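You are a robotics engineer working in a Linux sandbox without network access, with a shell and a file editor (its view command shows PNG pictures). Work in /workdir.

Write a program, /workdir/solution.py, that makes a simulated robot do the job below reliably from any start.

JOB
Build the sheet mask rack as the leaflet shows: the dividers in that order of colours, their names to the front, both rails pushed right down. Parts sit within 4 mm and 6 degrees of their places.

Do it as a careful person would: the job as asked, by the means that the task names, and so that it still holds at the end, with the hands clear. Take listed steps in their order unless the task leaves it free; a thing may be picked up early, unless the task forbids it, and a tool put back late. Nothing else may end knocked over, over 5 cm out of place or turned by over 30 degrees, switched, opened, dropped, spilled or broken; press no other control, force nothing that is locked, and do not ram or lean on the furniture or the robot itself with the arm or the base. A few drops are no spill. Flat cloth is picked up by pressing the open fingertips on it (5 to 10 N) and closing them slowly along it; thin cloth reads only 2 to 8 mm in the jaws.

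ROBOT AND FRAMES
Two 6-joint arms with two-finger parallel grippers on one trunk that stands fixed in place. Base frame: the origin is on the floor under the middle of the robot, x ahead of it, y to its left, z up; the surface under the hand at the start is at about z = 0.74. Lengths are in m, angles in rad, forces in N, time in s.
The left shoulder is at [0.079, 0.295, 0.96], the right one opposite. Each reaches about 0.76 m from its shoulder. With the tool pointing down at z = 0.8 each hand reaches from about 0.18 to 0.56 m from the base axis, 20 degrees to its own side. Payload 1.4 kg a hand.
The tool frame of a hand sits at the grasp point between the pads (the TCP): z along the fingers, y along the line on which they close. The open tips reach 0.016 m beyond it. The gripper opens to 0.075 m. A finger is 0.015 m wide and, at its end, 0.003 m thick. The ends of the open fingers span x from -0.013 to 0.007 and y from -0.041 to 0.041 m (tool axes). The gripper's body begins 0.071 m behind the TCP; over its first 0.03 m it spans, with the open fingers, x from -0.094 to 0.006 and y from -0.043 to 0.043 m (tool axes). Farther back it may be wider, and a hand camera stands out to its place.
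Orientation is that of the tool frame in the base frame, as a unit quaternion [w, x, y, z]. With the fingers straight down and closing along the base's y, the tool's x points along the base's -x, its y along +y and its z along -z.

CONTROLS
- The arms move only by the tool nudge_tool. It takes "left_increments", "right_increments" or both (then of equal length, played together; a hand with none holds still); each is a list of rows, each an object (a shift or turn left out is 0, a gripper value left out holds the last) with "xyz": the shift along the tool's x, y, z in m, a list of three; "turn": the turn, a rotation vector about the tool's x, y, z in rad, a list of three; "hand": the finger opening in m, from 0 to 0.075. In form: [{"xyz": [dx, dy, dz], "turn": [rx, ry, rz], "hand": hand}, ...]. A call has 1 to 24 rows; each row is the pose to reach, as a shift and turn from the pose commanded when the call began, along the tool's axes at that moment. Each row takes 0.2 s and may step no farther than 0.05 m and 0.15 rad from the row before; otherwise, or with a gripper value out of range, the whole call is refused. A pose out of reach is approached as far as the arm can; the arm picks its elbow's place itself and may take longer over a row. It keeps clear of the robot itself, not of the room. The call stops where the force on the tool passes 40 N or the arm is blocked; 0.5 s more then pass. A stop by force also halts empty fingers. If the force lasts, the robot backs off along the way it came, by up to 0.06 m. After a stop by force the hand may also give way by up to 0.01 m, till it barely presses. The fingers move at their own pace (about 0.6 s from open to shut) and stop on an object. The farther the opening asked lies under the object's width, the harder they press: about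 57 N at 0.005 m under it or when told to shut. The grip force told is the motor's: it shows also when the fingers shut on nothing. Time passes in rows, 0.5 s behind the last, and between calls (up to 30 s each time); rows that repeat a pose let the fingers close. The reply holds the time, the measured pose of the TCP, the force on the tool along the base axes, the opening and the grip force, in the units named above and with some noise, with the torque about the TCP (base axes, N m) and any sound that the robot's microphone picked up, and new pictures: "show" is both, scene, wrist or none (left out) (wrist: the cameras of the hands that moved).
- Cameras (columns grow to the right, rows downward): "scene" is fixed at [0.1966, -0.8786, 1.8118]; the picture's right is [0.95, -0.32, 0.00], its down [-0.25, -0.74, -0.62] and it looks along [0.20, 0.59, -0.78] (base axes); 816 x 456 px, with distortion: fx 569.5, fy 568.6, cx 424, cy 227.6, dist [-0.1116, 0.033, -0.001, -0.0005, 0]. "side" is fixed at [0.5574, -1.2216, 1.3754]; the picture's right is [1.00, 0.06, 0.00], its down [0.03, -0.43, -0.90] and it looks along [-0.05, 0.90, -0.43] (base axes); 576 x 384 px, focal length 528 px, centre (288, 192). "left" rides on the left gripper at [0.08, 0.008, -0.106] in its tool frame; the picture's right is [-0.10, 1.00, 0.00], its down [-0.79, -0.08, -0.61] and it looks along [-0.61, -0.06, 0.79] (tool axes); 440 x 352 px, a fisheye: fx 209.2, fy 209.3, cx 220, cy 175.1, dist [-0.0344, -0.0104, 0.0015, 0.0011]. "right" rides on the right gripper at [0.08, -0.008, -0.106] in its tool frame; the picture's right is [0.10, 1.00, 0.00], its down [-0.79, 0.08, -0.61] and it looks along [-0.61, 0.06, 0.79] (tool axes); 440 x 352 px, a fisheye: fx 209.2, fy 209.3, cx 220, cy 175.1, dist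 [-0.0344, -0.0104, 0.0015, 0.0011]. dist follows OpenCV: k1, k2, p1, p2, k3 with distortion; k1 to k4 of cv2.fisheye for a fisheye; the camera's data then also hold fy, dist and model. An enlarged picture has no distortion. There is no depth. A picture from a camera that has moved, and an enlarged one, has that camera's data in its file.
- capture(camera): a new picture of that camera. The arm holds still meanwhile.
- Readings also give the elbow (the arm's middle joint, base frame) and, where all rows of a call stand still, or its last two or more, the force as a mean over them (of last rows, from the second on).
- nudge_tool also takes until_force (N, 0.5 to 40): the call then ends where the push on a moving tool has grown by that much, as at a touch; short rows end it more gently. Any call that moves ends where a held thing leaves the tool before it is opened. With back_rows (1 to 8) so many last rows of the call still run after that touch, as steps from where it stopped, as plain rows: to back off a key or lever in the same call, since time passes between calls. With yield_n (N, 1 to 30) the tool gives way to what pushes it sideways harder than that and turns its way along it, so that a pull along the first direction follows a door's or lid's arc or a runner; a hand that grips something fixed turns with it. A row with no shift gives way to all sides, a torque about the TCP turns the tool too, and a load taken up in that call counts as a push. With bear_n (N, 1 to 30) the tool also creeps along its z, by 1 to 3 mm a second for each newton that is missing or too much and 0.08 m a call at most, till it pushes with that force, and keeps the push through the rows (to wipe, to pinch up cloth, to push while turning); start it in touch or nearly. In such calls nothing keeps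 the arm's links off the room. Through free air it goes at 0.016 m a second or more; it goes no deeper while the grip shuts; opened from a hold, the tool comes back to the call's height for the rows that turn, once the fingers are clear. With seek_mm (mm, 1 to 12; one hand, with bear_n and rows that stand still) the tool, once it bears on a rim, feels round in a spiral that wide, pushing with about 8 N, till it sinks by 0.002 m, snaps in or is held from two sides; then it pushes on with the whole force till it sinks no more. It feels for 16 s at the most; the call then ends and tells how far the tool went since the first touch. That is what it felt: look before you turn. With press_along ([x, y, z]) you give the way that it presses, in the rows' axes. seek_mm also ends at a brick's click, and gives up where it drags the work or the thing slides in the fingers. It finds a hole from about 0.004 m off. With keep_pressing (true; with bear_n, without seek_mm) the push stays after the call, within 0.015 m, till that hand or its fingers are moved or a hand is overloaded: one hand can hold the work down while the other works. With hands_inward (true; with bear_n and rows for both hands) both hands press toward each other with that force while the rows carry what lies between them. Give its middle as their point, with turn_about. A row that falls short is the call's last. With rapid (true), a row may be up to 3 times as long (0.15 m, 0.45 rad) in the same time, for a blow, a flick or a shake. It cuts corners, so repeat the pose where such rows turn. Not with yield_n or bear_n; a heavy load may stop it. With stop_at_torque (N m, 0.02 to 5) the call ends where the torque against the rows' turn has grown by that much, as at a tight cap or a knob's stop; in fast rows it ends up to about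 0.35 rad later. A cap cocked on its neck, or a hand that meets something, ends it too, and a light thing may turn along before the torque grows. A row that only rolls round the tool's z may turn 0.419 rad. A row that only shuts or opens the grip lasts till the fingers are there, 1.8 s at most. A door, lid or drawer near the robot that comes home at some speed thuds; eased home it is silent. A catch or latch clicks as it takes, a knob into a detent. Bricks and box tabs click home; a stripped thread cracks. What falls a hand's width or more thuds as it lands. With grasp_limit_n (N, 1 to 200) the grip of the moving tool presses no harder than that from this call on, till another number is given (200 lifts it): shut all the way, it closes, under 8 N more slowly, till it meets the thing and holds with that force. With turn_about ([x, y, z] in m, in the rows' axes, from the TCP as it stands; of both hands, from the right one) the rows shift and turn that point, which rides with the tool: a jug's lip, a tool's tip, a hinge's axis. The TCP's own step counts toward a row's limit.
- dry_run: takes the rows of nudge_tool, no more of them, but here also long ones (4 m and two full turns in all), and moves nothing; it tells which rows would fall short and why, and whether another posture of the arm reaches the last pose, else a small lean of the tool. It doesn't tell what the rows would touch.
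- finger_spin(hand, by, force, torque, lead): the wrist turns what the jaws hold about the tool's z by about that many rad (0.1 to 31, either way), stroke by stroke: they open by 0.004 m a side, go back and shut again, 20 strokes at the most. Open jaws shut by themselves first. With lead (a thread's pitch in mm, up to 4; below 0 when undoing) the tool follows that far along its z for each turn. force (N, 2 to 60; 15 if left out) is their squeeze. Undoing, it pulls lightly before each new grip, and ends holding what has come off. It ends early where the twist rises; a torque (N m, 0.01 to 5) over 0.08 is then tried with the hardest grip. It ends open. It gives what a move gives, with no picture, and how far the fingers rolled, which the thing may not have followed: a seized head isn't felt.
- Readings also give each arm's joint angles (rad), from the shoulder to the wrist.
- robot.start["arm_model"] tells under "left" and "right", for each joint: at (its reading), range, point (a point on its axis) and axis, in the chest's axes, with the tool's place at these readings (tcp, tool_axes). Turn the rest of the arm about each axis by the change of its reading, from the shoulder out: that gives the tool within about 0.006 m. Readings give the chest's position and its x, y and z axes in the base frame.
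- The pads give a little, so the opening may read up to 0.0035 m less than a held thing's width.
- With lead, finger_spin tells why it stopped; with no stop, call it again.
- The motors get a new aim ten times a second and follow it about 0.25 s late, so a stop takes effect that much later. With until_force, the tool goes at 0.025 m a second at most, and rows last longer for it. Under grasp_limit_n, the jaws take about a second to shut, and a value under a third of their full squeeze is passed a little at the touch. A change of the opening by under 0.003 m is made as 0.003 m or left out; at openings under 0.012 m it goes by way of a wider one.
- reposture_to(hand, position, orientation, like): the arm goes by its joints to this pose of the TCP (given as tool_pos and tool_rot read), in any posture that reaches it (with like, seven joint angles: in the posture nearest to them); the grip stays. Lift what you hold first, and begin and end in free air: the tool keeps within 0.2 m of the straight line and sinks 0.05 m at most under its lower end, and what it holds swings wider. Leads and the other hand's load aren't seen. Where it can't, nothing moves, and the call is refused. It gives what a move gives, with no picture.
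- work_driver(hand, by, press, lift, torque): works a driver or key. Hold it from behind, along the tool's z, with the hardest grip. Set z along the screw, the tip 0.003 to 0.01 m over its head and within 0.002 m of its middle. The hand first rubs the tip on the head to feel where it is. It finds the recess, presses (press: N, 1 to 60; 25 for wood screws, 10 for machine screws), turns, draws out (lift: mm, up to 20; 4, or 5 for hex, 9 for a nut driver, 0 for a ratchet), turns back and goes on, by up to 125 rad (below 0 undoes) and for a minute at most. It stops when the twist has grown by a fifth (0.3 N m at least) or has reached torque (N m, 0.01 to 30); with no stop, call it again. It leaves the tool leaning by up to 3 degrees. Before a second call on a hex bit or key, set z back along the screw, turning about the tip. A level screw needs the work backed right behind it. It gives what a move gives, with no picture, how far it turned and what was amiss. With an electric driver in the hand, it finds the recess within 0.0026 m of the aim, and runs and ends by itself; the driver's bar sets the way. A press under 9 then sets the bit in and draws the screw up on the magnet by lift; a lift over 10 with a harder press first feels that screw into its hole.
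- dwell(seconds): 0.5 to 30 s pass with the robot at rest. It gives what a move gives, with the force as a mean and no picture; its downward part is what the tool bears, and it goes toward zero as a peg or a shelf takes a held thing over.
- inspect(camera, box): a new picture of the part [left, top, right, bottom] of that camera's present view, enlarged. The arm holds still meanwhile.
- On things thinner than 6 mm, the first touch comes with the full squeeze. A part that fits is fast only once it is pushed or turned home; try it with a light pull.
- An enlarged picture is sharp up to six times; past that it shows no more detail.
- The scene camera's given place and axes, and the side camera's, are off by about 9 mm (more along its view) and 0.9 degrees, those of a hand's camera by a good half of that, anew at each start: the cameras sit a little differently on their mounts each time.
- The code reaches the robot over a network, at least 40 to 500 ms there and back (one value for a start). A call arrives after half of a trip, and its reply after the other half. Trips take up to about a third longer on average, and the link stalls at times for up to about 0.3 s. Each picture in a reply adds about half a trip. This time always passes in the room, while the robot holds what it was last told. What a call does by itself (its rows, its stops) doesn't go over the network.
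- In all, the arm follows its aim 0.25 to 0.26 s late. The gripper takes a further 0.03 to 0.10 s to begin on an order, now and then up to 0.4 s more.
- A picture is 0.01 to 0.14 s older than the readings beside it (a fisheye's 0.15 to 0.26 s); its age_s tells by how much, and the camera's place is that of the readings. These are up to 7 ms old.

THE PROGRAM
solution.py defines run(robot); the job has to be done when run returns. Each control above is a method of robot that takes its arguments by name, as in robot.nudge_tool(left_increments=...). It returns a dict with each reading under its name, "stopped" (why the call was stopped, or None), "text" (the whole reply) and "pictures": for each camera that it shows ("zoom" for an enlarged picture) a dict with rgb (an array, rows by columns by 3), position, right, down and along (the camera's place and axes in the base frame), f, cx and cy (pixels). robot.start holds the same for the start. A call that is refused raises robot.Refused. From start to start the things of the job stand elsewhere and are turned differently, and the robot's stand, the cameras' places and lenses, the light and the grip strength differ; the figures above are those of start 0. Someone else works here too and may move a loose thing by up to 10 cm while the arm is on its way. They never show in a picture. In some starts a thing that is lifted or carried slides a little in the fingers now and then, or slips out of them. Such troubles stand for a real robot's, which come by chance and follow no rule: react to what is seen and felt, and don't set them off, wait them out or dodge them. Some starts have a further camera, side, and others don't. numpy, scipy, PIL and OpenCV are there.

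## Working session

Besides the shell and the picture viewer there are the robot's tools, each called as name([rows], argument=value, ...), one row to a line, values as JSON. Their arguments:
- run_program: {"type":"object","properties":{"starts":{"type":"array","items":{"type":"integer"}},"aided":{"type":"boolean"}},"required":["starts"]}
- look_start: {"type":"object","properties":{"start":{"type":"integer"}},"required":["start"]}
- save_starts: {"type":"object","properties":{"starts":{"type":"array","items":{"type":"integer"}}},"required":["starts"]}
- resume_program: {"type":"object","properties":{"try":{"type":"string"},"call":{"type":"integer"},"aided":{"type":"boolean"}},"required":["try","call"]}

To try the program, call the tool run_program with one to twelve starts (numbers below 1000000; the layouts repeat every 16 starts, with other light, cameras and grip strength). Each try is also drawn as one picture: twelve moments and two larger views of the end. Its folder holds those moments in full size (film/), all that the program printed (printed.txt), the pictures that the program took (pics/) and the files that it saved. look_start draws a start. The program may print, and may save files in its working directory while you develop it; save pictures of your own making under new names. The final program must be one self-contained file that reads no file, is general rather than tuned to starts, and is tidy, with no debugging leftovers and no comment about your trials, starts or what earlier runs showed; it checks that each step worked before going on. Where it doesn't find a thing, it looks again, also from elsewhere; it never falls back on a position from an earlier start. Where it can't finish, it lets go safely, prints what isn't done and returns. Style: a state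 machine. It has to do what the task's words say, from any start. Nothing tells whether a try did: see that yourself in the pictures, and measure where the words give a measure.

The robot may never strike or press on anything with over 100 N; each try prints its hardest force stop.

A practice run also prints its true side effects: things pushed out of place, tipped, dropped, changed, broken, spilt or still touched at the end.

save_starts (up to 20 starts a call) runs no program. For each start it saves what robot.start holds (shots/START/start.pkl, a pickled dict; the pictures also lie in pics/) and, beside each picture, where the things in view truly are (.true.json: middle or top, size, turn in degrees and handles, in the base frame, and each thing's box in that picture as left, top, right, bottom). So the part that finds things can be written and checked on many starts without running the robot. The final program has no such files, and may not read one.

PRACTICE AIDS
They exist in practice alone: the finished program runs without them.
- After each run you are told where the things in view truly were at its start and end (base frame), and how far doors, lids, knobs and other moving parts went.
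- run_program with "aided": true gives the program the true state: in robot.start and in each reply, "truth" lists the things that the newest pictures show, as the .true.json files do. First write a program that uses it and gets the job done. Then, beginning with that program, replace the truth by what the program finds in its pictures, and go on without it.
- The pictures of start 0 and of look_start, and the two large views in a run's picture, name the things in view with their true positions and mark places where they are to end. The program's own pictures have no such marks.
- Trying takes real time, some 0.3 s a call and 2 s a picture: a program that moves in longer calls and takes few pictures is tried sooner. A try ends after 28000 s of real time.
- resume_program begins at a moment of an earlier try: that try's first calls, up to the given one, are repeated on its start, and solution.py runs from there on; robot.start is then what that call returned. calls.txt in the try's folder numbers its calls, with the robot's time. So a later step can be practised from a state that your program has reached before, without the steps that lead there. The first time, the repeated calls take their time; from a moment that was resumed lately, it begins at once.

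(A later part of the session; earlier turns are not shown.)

run_program(starts=[71,45,50,74,61,70,76,78], aided=true)

```text
start 71: the program crashed; ended at 1453 s after 773 calls; force stops 0; side effects: file rail1 is still touched; picture: runs/025_start71/film.png
truly, at the start (base frame, m): grooved base middle [0.493, -0.158, 0.751], turned -91.0 degrees; back plate middle [0.589, -0.417, 0.811], turned -75.0 degrees; olive divider middle [0.522, 0.094, 0.801], turned -99.0 degrees; cucumber divider middle [0.54, -0.429, 0.801], turned -75.0 degrees; blueberry divider middle [0.478, 0.101, 0.801], turned -99.0 degrees; pomegranate divider middle [0.455, -0.451, 0.795], turned -75.0 degrees; honey divider middle [0.569, 0.087, 0.795], turned -99.0 degrees; aloe divider middle [0.498, -0.44, 0.795], turned -75.0 degrees; notched rail middle [0.374, 0.116, 0.755], turned -9.0 degrees; notched rail middle [0.395, -0.467, 0.755], turned 15.0 degrees; left file tray middle [0.465, 0.103, 0.75], turned -99.0 degrees; right file tray middle [0.484, -0.444, 0.75], turned -75.0 degrees
truly, at the end (base frame, m): grooved base middle [0.467, -0.158, 0.751], turned -90.0 degrees; back plate middle [0.554, -0.158, 0.814], turned -90.0 degrees; olive divider middle [0.526, -0.158, 0.804], turned -90.0 degrees; cucumber divider middle [0.498, -0.158, 0.804], turned -90.0 degrees; blueberry divider middle [0.47, -0.158, 0.804], turned -90.0 degrees; pomegranate divider middle [0.441, -0.157, 0.798], turned -90.0 degrees; honey divider middle [0.413, -0.157, 0.798], turned -90.0 degrees; aloe divider middle [0.385, -0.157, 0.798], turned -90.0 degrees; notched rail middle [0.47, -0.091, 0.81], turned -90.0 degrees; notched rail middle [0.358, -0.359,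 0.76], turned -75.0 degrees; right file tray middle [0.484, -0.444, 0.75], turned -75.0 degrees; left file tray middle [0.435, 0.104, 0.75], turned -99.0 degrees
Traceback (most recent call last):
  File "solution.py", line 2273, in run
    _pk.dump(rec.log, open("log.pkl", "wb"))
    ~~~~~~~~^^^^^^^^^^^^^^^^^^^^^^^^^^^^^^^^
_pickle.PicklingError: Can't pickle <class '<run_path>.Body'>: import of module '<run_path>' failed

start 45: the program crashed; ended at 1128 s after 469 calls; force stops 0; side effects: none; picture: runs/025_start45/film.png
truly, at the start (base frame, m): grooved base middle [0.344, -0.16, 0.751], turned -86.0 degrees; back plate middle [0.445, -0.418, 0.811], turned -97.0 degrees; olive divider middle [0.39, 0.177, 0.801], turned -92.0 degrees; cucumber divider middle [0.395, -0.412, 0.801], turned -97.0 degrees; blueberry divider middle [0.345, 0.179, 0.801], turned -92.0 degrees; pomegranate divider middle [0.308, -0.401, 0.795], turned -97.0 degrees; honey divider middle [0.438, 0.175, 0.795], turned -92.0 degrees; aloe divider middle [0.352, -0.407, 0.795], turned -97.0 degrees; notched rail middle [0.241, 0.183, 0.755], turned -2.0 degrees; notched rail middle [0.246, -0.394, 0.755], turned -7.0 degrees; right file tray middle [0.337, -0.405, 0.75], turned -97.0 degrees; left file tray middle [0.333, 0.179, 0.75], turned -92.0 degrees; rack leaflet middle [0.629, -0.163, 0.873], turned -97.0 degrees
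truly, at the end (base frame, m): grooved base middle [0.344, -0.16, 0.751], turned -86.0 degrees; back plate middle [0.427, -0.154, 0.814], turned -86.0 degrees; olive divider middle [0.399, -0.156, 0.804], turned -86.0 degrees; cucumber divider middle [0.371, -0.158, 0.804], turned -86.0 degrees; blueberry divider middle [0.343, -0.16, 0.804], turned -86.0 degrees; pomegranate divider middle [0.315, -0.162, 0.798], turned -86.0 degrees; honey divider middle [0.287, -0.164, 0.798], turned -86.0 degrees; aloe divider middle [0.259, -0.165, 0.798], turned -86.0 degrees; notched rail middle [0.339, -0.093, 0.809], turned -86.0 degrees; notched rail middle [0.347, -0.226, 0.809], turned 94.0 degrees; right file tray middle [0.336, -0.405, 0.75], turned -97.0 degrees; left file tray middle [0.333, 0.179, 0.75], turned -92.0 degrees; rack leaflet middle [0.629, -0.163, 0.873], turned -97.0 degrees
Traceback (most recent call last):
  File "solution.py", line 2273, in run
    _pk.dump(rec.log, open("log.pkl", "wb"))
    ~~~~~~~~^^^^^^^^^^^^^^^^^^^^^^^^^^^^^^^^
_pickle.PicklingError: Can't pickle <class '<run_path>.Body'>: import of module '<run_path>' failed

start 50: the program crashed; ended at 1099 s after 472 calls; force stops 0; side effects: none; picture: runs/025_start50/film.png
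truly, at the start (base frame, m): grooved base middle [0.473, -0.174, 0.751], turned -91.0 degrees; back plate middle [0.587, -0.414, 0.811], turned -83.0 degrees; olive divider middle [0.506, 0.09, 0.801], turned -91.0 degrees; cucumber divider middle [0.536, -0.42, 0.801], turned -83.0 degrees; blueberry divider middle [0.461, 0.091, 0.801], turned -91.0 degrees; pomegranate divider middle [0.449, -0.43, 0.795], turned -83.0 degrees; honey divider middle [0.553, 0.089, 0.795], turned -91.0 degrees; aloe divider middle [0.494, -0.425, 0.795], turned -83.0 degrees; notched rail middle [0.356, 0.094, 0.755], turned -1.0 degrees; notched rail middle [0.388, -0.438, 0.755], turned 7.0 degrees; left file tray middle [0.448, 0.092, 0.75], turned -91.0 degrees; right file tray middle [0.479, -0.427, 0.75], turned -83.0 degrees
truly, at the end (base frame, m): grooved base middle [0.473, -0.174, 0.751], turned -91.0 degrees; back plate middle [0.557, -0.176, 0.814], turned -91.0 degrees; olive divider middle [0.529, -0.175, 0.804], turned -91.0 degrees; cucumber divider middle [0.501, -0.175, 0.804], turned -91.0 degrees; blueberry divider middle [0.473, -0.174, 0.804], turned -91.0 degrees; pomegranate divider middle [0.445, -0.174, 0.798], turned -91.0 degrees; honey divider middle [0.417, -0.173, 0.798], turned -91.0 degrees; aloe divider middle [0.389, -0.172, 0.798], turned -91.0 degrees; notched rail middle [0.475, -0.107, 0.809], turned -91.0 degrees; notched rail middle [0.472, -0.241, 0.809], turned 89.0 degrees; right file tray middle [0.466, -0.43, 0.75], turned -83.0 degrees; left file tray middle [0.449, 0.092, 0.75], turned -91.0 degrees
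Traceback (most recent call last):
  File "solution.py", line 2273, in run
    _pk.dump(rec.log, open("log.pkl", "wb"))
    ~~~~~~~~^^^^^^^^^^^^^^^^^^^^^^^^^^^^^^^^
_pickle.PicklingError: Can't pickle <class '<run_path>.Body'>: import of module '<run_path>' failed

start 74: the program crashed; ended at 1311 s after 514 calls; force stops 0; side effects: none; picture: runs/025_start74/film.png
truly, at the start (base frame, m): grooved base middle [0.431, -0.175, 0.751], turned -93.0 degrees; back plate middle [0.537, -0.47, 0.811], turned -100.0 degrees; olive divider middle [0.474, 0.194, 0.801], turned -83.0 degrees; cucumber divider middle [0.487, -0.461, 0.801], turned -100.0 degrees; blueberry divider middle [0.429, 0.189, 0.801], turned -83.0 degrees; pomegranate divider middle [0.401, -0.446, 0.795], turned -100.0 degrees; honey divider middle [0.521, 0.2, 0.795], turned -83.0 degrees; aloe divider middle [0.445, -0.454, 0.795], turned -100.0 degrees; notched rail middle [0.325, 0.176, 0.755], turned 7.0 degrees; notched rail middle [0.34, -0.435, 0.755], turned -10.0 degrees; left file tray middle [0.416, 0.187, 0.75], turned -83.0 degrees; right file tray middle [0.43, -0.451, 0.75], turned -100.0 degrees
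truly, at the end (base frame, m): grooved base middle [0.431, -0.175, 0.751], turned -93.0 degrees; back plate middle [0.515, -0.179, 0.814], turned -93.0 degrees; olive divider middle [0.487, -0.178, 0.804], turned -93.0 degrees; cucumber divider middle [0.459, -0.177, 0.804], turned -93.0 degrees; blueberry divider middle [0.431, -0.175, 0.804], turned -93.0 degrees; pomegranate divider middle [0.403, -0.174, 0.798], turned -93.0 degrees; honey divider middle [0.375, -0.173, 0.798], turned -93.0 degrees; aloe divider middle [0.347, -0.171, 0.798], turned -93.0 degrees; notched rail middle [0.434, -0.109, 0.809], turned 87.0 degrees; notched rail middle [0.427, -0.242, 0.809], turned 87.0 degrees; right file tray middle [0.43, -0.451, 0.75], turned -100.0 degrees; left file tray middle [0.416, 0.187, 0.75], turned -83.0 degrees
truly, parts that move: pink gift box right back ear turns from 90 (shut) to 0 (open) degrees: 0 at the start, 0 to 0 on the way, 0 at the end; pink gift box right lid wing turns from 90 (shut) to 0 (open) degrees: 0 at the start, 0 to 0 on the way, 0 at the end; pink gift box right front ear turns from 90 (shut) to 0 (open) degrees: -0 at the start, -0 to -0 on the way, -0 at the end
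Traceback (most recent call last):
  File "solution.py", line 2273, in run
    _pk.dump(rec.log, open("log.pkl", "wb"))
    ~~~~~~~~^^^^^^^^^^^^^^^^^^^^^^^^^^^^^^^^
_pickle.PicklingError: Can't pickle <class '<run_path>.Body'>: import of module '<run_path>' failed

start 61: the program crashed; ended at 979 s after 456 calls; force stops 0; side effects: none; picture: runs/025_start61/film.png
truly, at the start (base frame, m): grooved base middle [0.344, -0.16, 0.751], turned -86.0 degrees; back plate middle [0.445, -0.418, 0.811], turned -97.0 degrees; olive divider middle [0.39, 0.177, 0.801], turned -92.0 degrees; cucumber divider middle [0.395, -0.412, 0.801], turned -97.0 degrees; blueberry divider middle [0.345, 0.179, 0.801], turned -92.0 degrees; pomegranate divider middle [0.308, -0.401, 0.795], turned -97.0 degrees; honey divider middle [0.438, 0.175, 0.795], turned -92.0 degrees; aloe divider middle [0.352, -0.407, 0.795], turned -97.0 degrees; notched rail middle [0.241, 0.183, 0.755], turned -2.0 degrees; notched rail middle [0.246, -0.394, 0.755], turned -7.0 degrees; left file tray middle [0.333, 0.179, 0.75], turned -92.0 degrees; right file tray middle [0.337, -0.405, 0.75], turned -97.0 degrees
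truly, at the end (base frame, m): grooved base middle [0.344, -0.161, 0.751], turned -86.0 degrees; back plate middle [0.427, -0.155, 0.814], turned -86.0 degrees; olive divider middle [0.399, -0.157, 0.804], turned -86.0 degrees; cucumber divider middle [0.371, -0.159, 0.804], turned -86.0 degrees; blueberry divider middle [0.343, -0.161, 0.804], turned -86.0 degrees; pomegranate divider middle [0.315, -0.163, 0.798], turned -86.0 degrees; honey divider middle [0.287, -0.165, 0.798], turned -86.0 degrees; aloe divider middle [0.259, -0.167, 0.798], turned -86.0 degrees; notched rail middle [0.339, -0.095, 0.809], turned 94.0 degrees; notched rail middle [0.348, -0.228, 0.809], turned 94.0 degrees; right file tray middle [0.337, -0.405, 0.75], turned -97.0 degrees; left file tray middle [0.333, 0.179, 0.75], turned -92.0 degrees; rack leaflet middle [0.629, -0.163, 0.873], turned -97.0 degrees
Traceback (most recent call last):
  File "solution.py", line 2273, in run
    _pk.dump(rec.log, open("log.pkl", "wb"))
    ~~~~~~~~^^^^^^^^^^^^^^^^^^^^^^^^^^^^^^^^
_pickle.PicklingError: Can't pickle <class '<run_path>.Body'>: import of module '<run_path>' failed

start 70: the program crashed; ended at 1330 s after 516 calls; force stops 0; side effects: none; picture: runs/025_start70/film.png
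truly, at the start (base frame, m): grooved base middle [0.499, -0.116, 0.751], turned -89.0 degrees; back plate middle [0.582, -0.396, 0.811], turned -100.0 degrees; olive divider middle [0.534, 0.156, 0.801], turned -101.0 degrees; cucumber divider middle [0.532, -0.387, 0.801], turned -100.0 degrees; blueberry divider middle [0.49, 0.165, 0.801], turned -101.0 degrees; pomegranate divider middle [0.446, -0.372, 0.795], turned -100.0 degrees; honey divider middle [0.58, 0.147, 0.795], turned -101.0 degrees; aloe divider middle [0.49, -0.38, 0.795], turned -100.0 degrees; notched rail middle [0.387, 0.185, 0.755], turned -11.0 degrees; notched rail middle [0.384, -0.362, 0.755], turned -10.0 degrees; right file tray middle [0.475, -0.377, 0.75], turned -100.0 degrees; left file tray middle [0.477, 0.167, 0.75], turned -101.0 degrees
truly, at the end (base frame, m): grooved base middle [0.485, -0.115, 0.751], turned -89.0 degrees; back plate middle [0.569, -0.114, 0.814], turned -89.0 degrees; olive divider middle [0.541, -0.115, 0.804], turned -89.0 degrees; cucumber divider middle [0.513, -0.115, 0.804], turned -89.0 degrees; blueberry divider middle [0.485, -0.116, 0.804], turned -89.0 degrees; pomegranate divider middle [0.457, -0.116, 0.798], turned -89.0 degrees; honey divider middle [0.429, -0.117, 0.798], turned -89.0 degrees; aloe divider middle [0.401, -0.117, 0.798], turned -89.0 degrees; notched rail middle [0.485, -0.049, 0.809], turned 91.0 degrees; notched rail middle [0.487, -0.183, 0.809], turned -89.0 degrees; right file tray middle [0.451, -0.373, 0.75], turned -100.0 degrees; left file tray middle [0.441, 0.175, 0.75], turned -100.0 degrees
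truly, parts that move: pink gift box right lid wing turns from 90 (shut) to 0 (open) degrees: 0 at the start, 0 to 0 on the way, 0 at the end; pink gift box lid flap turns from 90 (shut) to 0 (open) degrees: 0 at the start, 0 to 0 on the way, 0 at the end; pink gift box lid turns from 90 (shut) to 0 (open) degrees: 0 at the start, 0 to 0 on the way, 0 at the end
Traceback (most recent call last):
  File "solution.py", line 2273, in run
    _pk.dump(rec.log, open("log.pkl", "wb"))
    ~~~~~~~~^^^^^^^^^^^^^^^^^^^^^^^^^^^^^^^^
_pickle.PicklingError: Can't pickle <class '<run_path>.Body'>: import of module '<run_path>' failed

start 76: the program crashed; ended at 490 s after 240 calls; force stops 0; side effects: none; picture: runs/025_start76/film.png
truly, at the start (base frame, m): grooved base middle [0.483, -0.173, 0.751], turned -82.0 degrees; back plate middle [0.587, -0.437, 0.811], turned -88.0 degrees; olive divider middle [0.51, 0.11, 0.801], turned -87.0 degrees; cucumber divider middle [0.536, -0.438, 0.801], turned -88.0 degrees; blueberry divider middle [0.465, 0.108, 0.801], turned -87.0 degrees; pomegranate divider middle [0.449, -0.441, 0.795], turned -88.0 degrees; honey divider middle [0.557, 0.112, 0.795], turned -87.0 degrees; aloe divider middle [0.494, -0.44, 0.795], turned -88.0 degrees; notched rail middle [0.361, 0.103, 0.755], turned 3.0 degrees; notched rail middle [0.387, -0.444, 0.755], turned 2.0 degrees; left file tray middle [0.453, 0.107, 0.75], turned -87.0 degrees; right file tray middle [0.479, -0.44, 0.75], turned -88.0 degrees
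truly, at the end (base frame, m): grooved base middle [0.455, -0.189, 0.751], turned -76.0 degrees; back plate middle [0.374, -0.21, 0.814], turned -76.0 degrees; olive divider middle [0.51, 0.11, 0.801], turned -87.0 degrees; cucumber divider middle [0.536, -0.438, 0.801], turned -88.0 degrees; blueberry divider middle [0.465, 0.108, 0.801], turned -87.0 degrees; pomegranate divider middle [0.449, -0.441, 0.795], turned -88.0 degrees; honey divider middle [0.557, 0.112, 0.795], turned -87.0 degrees; aloe divider middle [0.494, -0.44, 0.795], turned -88.0 degrees; notched rail middle [0.361, 0.103, 0.755], turned 3.0 degrees; notched rail middle [0.387, -0.444, 0.755], turned 2.0 degrees; right file tray middle [0.479, -0.44, 0.75], turned -88.0 degrees; left file tray middle [0.453, 0.107, 0.75], turned -87.0 degrees
Traceback (most recent call last):
  File "solution.py", line 2273, in run
    _pk.dump(rec.log, open("log.pkl", "wb"))
    ~~~~~~~~^^^^^^^^^^^^^^^^^^^^^^^^^^^^^^^^
_pickle.PicklingError: Can't pickle <class '<run_path>.Body'>: import of module '<run_path>' failed

start 78: the program crashed; ended at 1040 s after 489 calls; force stops 0; side effects: none; picture: runs/025_start78/film.png
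truly, at the start (base frame, m): grooved base middle [0.488, -0.116, 0.751], turned -97.0 degrees; back plate middle [0.584, -0.378, 0.811], turned -85.0 degrees; olive divider middle [0.534, 0.131, 0.801], turned -93.0 degrees; cucumber divider middle [0.534, -0.383, 0.801], turned -85.0 degrees; blueberry divider middle [0.489, 0.134, 0.801], turned -93.0 degrees; pomegranate divider middle [0.446, -0.391, 0.795], turned -85.0 degrees; honey divider middle [0.581, 0.129, 0.795], turned -93.0 degrees; aloe divider middle [0.491, -0.387, 0.795], turned -85.0 degrees; notched rail middle [0.384, 0.14, 0.755], turned -3.0 degrees; notched rail middle [0.385, -0.397, 0.755], turned 5.0 degrees; left file tray middle [0.476, 0.134, 0.75], turned -93.0 degrees; right file tray middle [0.476, -0.388, 0.75], turned -85.0 degrees
truly, at the end (base frame, m): grooved base middle [0.488, -0.116, 0.751], turned -97.0 degrees; back plate middle [0.571, -0.126, 0.814], turned -97.0 degrees; olive divider middle [0.544, -0.122, 0.804], turned -97.0 degrees; cucumber divider middle [0.516, -0.119, 0.804], turned -97.0 degrees; blueberry divider middle [0.488, -0.116, 0.804], turned -97.0 degrees; pomegranate divider middle [0.46, -0.112, 0.798], turned -97.0 degrees; honey divider middle [0.433, -0.109, 0.798], turned -97.0 degrees; aloe divider middle [0.405, -0.105, 0.798], turned -97.0 degrees; notched rail middle [0.496, -0.049, 0.809], turned 83.0 degrees; notched rail middle [0.48, -0.181, 0.809], turned 83.0 degrees; right file tray middle [0.451, -0.393, 0.75], turned -85.0 degrees; left file tray middle [0.453, 0.134, 0.75], turned -93.0 degrees
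truly, parts that move: pink gift box right lid wing turns from 90 (shut) to 0 (open) degrees: 0 at the start, 0 to 0 on the way, 0 at the end; pink gift box right back ear turns from 90 (shut) to 0 (open) degrees: 0 at the start, 0 to 0 on the way, 0 at the end; pink gift box right front ear turns from 90 (shut) to 0 (open) degrees: -0 at the start, -0 to -0 on the way, -0 at the end; pink gift box right side turns from 90 (shut) to 0 (open) degrees: 0 at the start, 0 to 0 on the way, 0 at the end
Traceback (most recent call last):
  File "solution.py", line 2273, in run
    _pk.dump(rec.log, open("log.pkl", "wb"))
    ~~~~~~~~^^^^^^^^^^^^^^^^^^^^^^^^^^^^^^^^
_pickle.PicklingError: Can't pickle <class '<run_path>.Body'>: import of module '<run_path>' failed
```

```bash
cd /workdir && cat dev/wrap.py && cat build.sh && wc -l src/* && ls runs | tail -12
```

```text
# ======== development only ========
import pickle as _pk, time as _time, traceback as _tb, copy as _copy
np.set_printoptions(precision=2, suppress=True, linewidth=220)


def _objects(job):
    c = job.cell
    named = {"job": job, "cell": c, "base": c.base}
    for b in [*c.trays.values(), *c.parts]:
        named[b.name] = b
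    for a in c.arms.values():
        named.update({a.side + " arm": a, a.hand.name: a.hand, a.camera.name: a.camera,
                      a.side + " motor": a.motor, a.side + " f0": a.fingers[0], a.side + " f1": a.fingers[1]})
    return named


def _snapshot(job):
    named = _objects(job); ids = {id(o): n for n, o in named.items()}
    def enc(v):
        if id(v) in ids: return ("@ref", ids[id(v)])
        if isinstance(v, Counter): return ("@counter", [(enc(k), x) for k, x in v.items()])
        if isinstance(v, list): return [enc(x) for x in v]
        if isinstance(v, set): return ("@set", [enc(x) for x in v])
        if isinstance(v, dict): return ("@dict", [(enc(k), enc(x)) for k, x in v.items()])
        if isinstance(v, tuple) and v and id(v[0]) in ids: return ("@tuple", [enc(x) for x in v])
        if isinstance(v, View) or callable(v): return None
        return _copy.deepcopy(v)
    skip = {"robot", "shape", "kinematics", "lens", "seat", "wide", "narrow", "depth", "waiting", "Refused", "random", "failures"}
    snap = {n: {k: enc(v) for k, v in vars(o).items() if k not in skip and not callable(v)} for n, o in named.items()}
    for t in job.cell.trays.values():
        snap[t.name]["slots_seen_used"] = enc(set(t.shape.used))
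    return snap


def _restore(job, snap):
    named = _objects(job)
    def dec(v):
        if isinstance(v, tuple) and len(v) == 2 and isinstance(v[0], str):
            if v[0] == "@ref": return named[v[1]]
            if v[0] == "@counter": return Counter({dec(k): x for k, x in v[1]})
            if v[0] == "@tuple": return tuple(dec(x) for x in v[1])
            if v[0] == "@set": return {dec(x) for x in v[1]}
            if v[0] == "@dict": return {dec(k): dec(x) for k, x in v[1]}
        if isinstance(v, list): return [dec(x) for x in v]
        return _copy.deepcopy(v)
    for n, d in snap.items():
        for k, v in d.items():
            if k != "touch" and not callable(getattr(named[n], k, None)): setattr(named[n], k, dec(v))
    for t in job.cell.trays.values():
        used = frozenset(vars(t).pop("slots_seen_used", ()))
        if used != t.shape.used: t.shape = TrayShape(used)


def _strip(reply):
    r = dict(reply)
    if r.get("pictures"):
        r["pictures"] = {k: {a: b for a, b in p.items() if a != "rgb"} for k, p in r["pictures"].items()}
    return r


class _Recorder:
    def __init__(s, robot):
        s.real, s.start, s.Refused = robot, robot.start, robot.Refused
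        s.log = {"start": _strip(robot.start), "calls": {}, "snaps": []}
        s.n, s.truth, s.t = 0, {}, 0
        s.note(robot.start)

    def note(s, r):
        t = r.get("truth")
        if t:
            s.truth = t
        s.t = r.get("t", s.t)

    def __getattr__(s, name):
        def call(**kw):
            r = getattr(s.real, name)(**kw)
            s.n += 1
            s.log["calls"][s.n] = (name, kw, _strip(r))
            s.note(r)
            far = [k for k in r if "out of reach" in k or "clear of" in k]
            if r["stopped"] or far or r.get("heard"):
                print("   call", s.n, "STOP" if r["stopped"] else "", (r["stopped"] or "")[:80], far and (far, r[far[0]]) or "", r.get("heard", ""))
            return r
        return call


def _draw(view, bodies, targets, s=2, gain=1.3):
    im = cv2.resize(np.clip(view.rgb[:, :, ::-1] * gain, 0, 255).astype(np.uint8), None, fx=s, fy=s, interpolation=cv2.INTER_CUBIC)
    for t in targets:
        tr = Traces(view, t, bodies)
        if not len(tr.weight): continue
        o, st = tr.search(8); ok = agreement(o, st, np.zeros(len(o)), 1.0).max(1) / 0.25
        for p, k, g in zip(tr.pixels, tr.kind, ok):
            c = (0, 255, 0) if g > .6 else (0, 255, 255) if g > .3 else (0, 0, 255)
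            if k == SEAM: c = (255, 255, 0) if g > .5 else (255, 0, 255)
            cv2.circle(im, tuple(np.round(((p + .5) * s - .5) * 16).astype(int)), 12, c, -1, cv2.LINE_AA, 4)
    return im


def _desc(g):
    return 'y%+.0f z%.0f h%+d l%+.0f' % (g[1, 3] * 1e3, g[2, 3] * 1e3, np.sign(g[1, 0]), np.degrees(np.arcsin(-g[2, 0])))


def _instrument(job, rec):
    """Snapshots and one line of print for every state and look."""
    cell = job.cell
    def wrap_state(name):
        inner = getattr(job, name)
        def state(*a, **k):
            rec.log["snaps"].append((rec.n, name, (), _snapshot(job)))
            if name == "next_part" and _STOP_AFTER and job.part and job.part.placed and job.part.name.startswith(_STOP_AFTER):
                return None
            if name == "recover" and (cell.setbacks > 4 or rec.n > 1100):
                print("dev: gave up"); return None
            held = job.part and isinstance(getattr(job.part.parent, "shape", None), PalmShape)
            print("%3d t%.0f cpu%.0f %s %s %s %s" % (rec.n, rec.t, _time.process_time(), name.upper(), job.part.name if job.part else "", job.arm.side if job.arm else "",
                  _desc(invert(job.part.local)) if held else _desc(job.grasp) if name == "pick" else
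                  {s.name: round(d / MM) for s, d in job.pulls.items()} if name == "draw_nearer" else ""), flush=True)
            return inner(*a, **k)
        state.__name__ = name
        setattr(job, name, state)
    for name in _STATES:
        if hasattr(job, name): wrap_state(name)
    def wrap_look(name):
        inner = getattr(cell, name)
        def look(*a, **k):
            names = {id(o): n for n, o in _objects(job).items()}
            enc = lambda v: [enc(x) for x in v] if isinstance(v, list) else ("@ref", names[id(v)]) if id(v) in names else v
            rec.log["snaps"].append((rec.n, "cell." + name, ([enc(x) for x in a], k), _snapshot(job)))
            before = {b: b.pose for b in [cell.base, *cell.trays.values(), *(x.hand for x in cell.arms.values())]}
            loads = {x.load: x.load.local for x in cell.arms.values() if x.load}
            views, view = [], cell.view
            def spy(*b, **c):
                views.append(view(*b, **c)); return views[-1]
            cell.view = spy
            try: result = inner(*a, **k)
            finally: del cell.view
            msg = "      %d %s %s" % (rec.n, name, "ok" if result or name == "find_rail" and a[1].known else "-" if name == "take_stock" else "FAIL")
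            for b, p in before.items():
                d = difference(p, b.pose)
                if np.abs(d).max() > 1e-6: msg += " %s %.1f/%.1f" % (b.name.replace("left ", "L").replace("right ", "R"), np.linalg.norm(d[:3]) / MM, np.linalg.norm(d[3:]) / DEG)
            for b, p in loads.items():
                d = difference(p, b.local); msg += " load %.1f/%.1f" % (np.linalg.norm(d[:3]) / MM, np.linalg.norm(d[3:]) / DEG)
            if name != "calibrate":
                targets = [b for b in cell.bodies() if not isinstance(b.shape, ROBOT)]
                for v in views[-2 if name == "look" else -1:]:
                    stand = [x for x in a if isinstance(x, Body)]
                    if name == 'find_rail': msg += ' at ' + str(difference(RAIL_IN_TRAY, a[1].local) / spread(1, 1))
                    if stand: msg += " [%s %.0f %.2f]" % (v.camera.name[0], *support([v], cell.bodies(), cell.fixtures(stand[0])))
                    for b in loads: msg += " (%.0f %.2f)" % support([v], cell.bodies(), [b])
            if job.part and job.part.known and name == "look" and a[1] is cell.base:
                msg += " off " + str(difference(cell.base.pose @ job.part.seat, job.part.pose) / spread(1, 1))
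            if name == "look" and a[1] is cell.base and all(p.placed for p in cell.plates):
                msg += " sway " + " ".join("%.1f" % s for s in cell.sways() / MM)
            print(msg, flush=True)
            return result
        setattr(cell, name, look)
    for name in _LOOKS:
        if hasattr(cell, name): wrap_look(name)


_STATES = ("survey next_part plan pick carry hand_over approach align insert release press verify search draw_nearer recover "
           "tidy_up look_over straighten put_back retrieve finish").split()
_LOOKS = "calibrate locate take_stock look look_at_load find_rail".split()


def run(robot):
    rec = _Recorder(robot)
    if _RESUME:
        old = _pk.load(open(_RESUME[0] + "/log.pkl", "rb"))
        rec.start = old["start"]; rec.log["start"] = old["start"]; rec.n = _RESUME[1]
        for k, p in rec.start["pictures"].items():
            if k in ("left", "right"): p["rgb"] = np.zeros((352, 440, 3), np.uint8)
    job = Job(rec)
    _instrument(job, rec)
    import sys as _sys
    out, _sys.stdout = _sys.stdout, open("trace.txt", "w")
    try:
        if _RESUME:
            n, name, _, snap = [s for s in old["snaps"] if s[0] == _RESUME[1] and not s[1].startswith("cell.")][0]
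            _restore(job, snap)
            survey, first = job.survey, getattr(job, _RESUME[2] if len(_RESUME) > 2 else name)
            def once():
                job.survey = survey
                return first
            job.survey = once
        job.run()
    except Exception:
        print(_tb.format_exc())
    finally:
        rec.log["snaps"].append((rec.n, "end", (), _snapshot(job)))
        _pk.dump(rec.log, open("log.pkl", "wb"))
        _sys.stdout.close(); _sys.stdout = out
        import re as _re
        lines = open("trace.txt").read().splitlines()
        for l in [l for l in lines if not _re.match(r"\s*(\d+ (t\d|\w+ (ok|-))|call \d+ STOP stopped in row \d+ \(\w+ hand\): the force on the tool changed)", l)][-8:]: print(l[:130])
#!/bin/bash
# build.sh final | build.sh dev [stop_after] [resume_run call [state]]
cd /workdir
cat src/*.py > solution.py
if [ "$1" = dev ]; then
  cat dev/wrap.py >> solution.py
  echo "_STOP_AFTER = '$2'" >> solution.py
  if [ -n "$3" ]; then echo "_RESUME = ('/workdir/runs/$3', $4, ${5:+'$5'})" >> solution.py; else echo "_RESUME = None" >> solution.py; fi
  [ -n "$EXTRA" ] && cat $EXTRA >> solution.py
fi
python3 -m py_compile solution.py && wc -l solution.py
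    85 src/a_geometry.py
   291 src/b_shapes.py
   253 src/c_vision.py
   235 src/d_arm.py
   364 src/e_cell.py
   283 src/f_planner.py
   568 src/g_job.py
  2079 total
024_start71
024_start72
024_start73
024_start74
025_start45
025_start50
025_start61
025_start70
025_start71
025_start74
025_start76
025_start78
```

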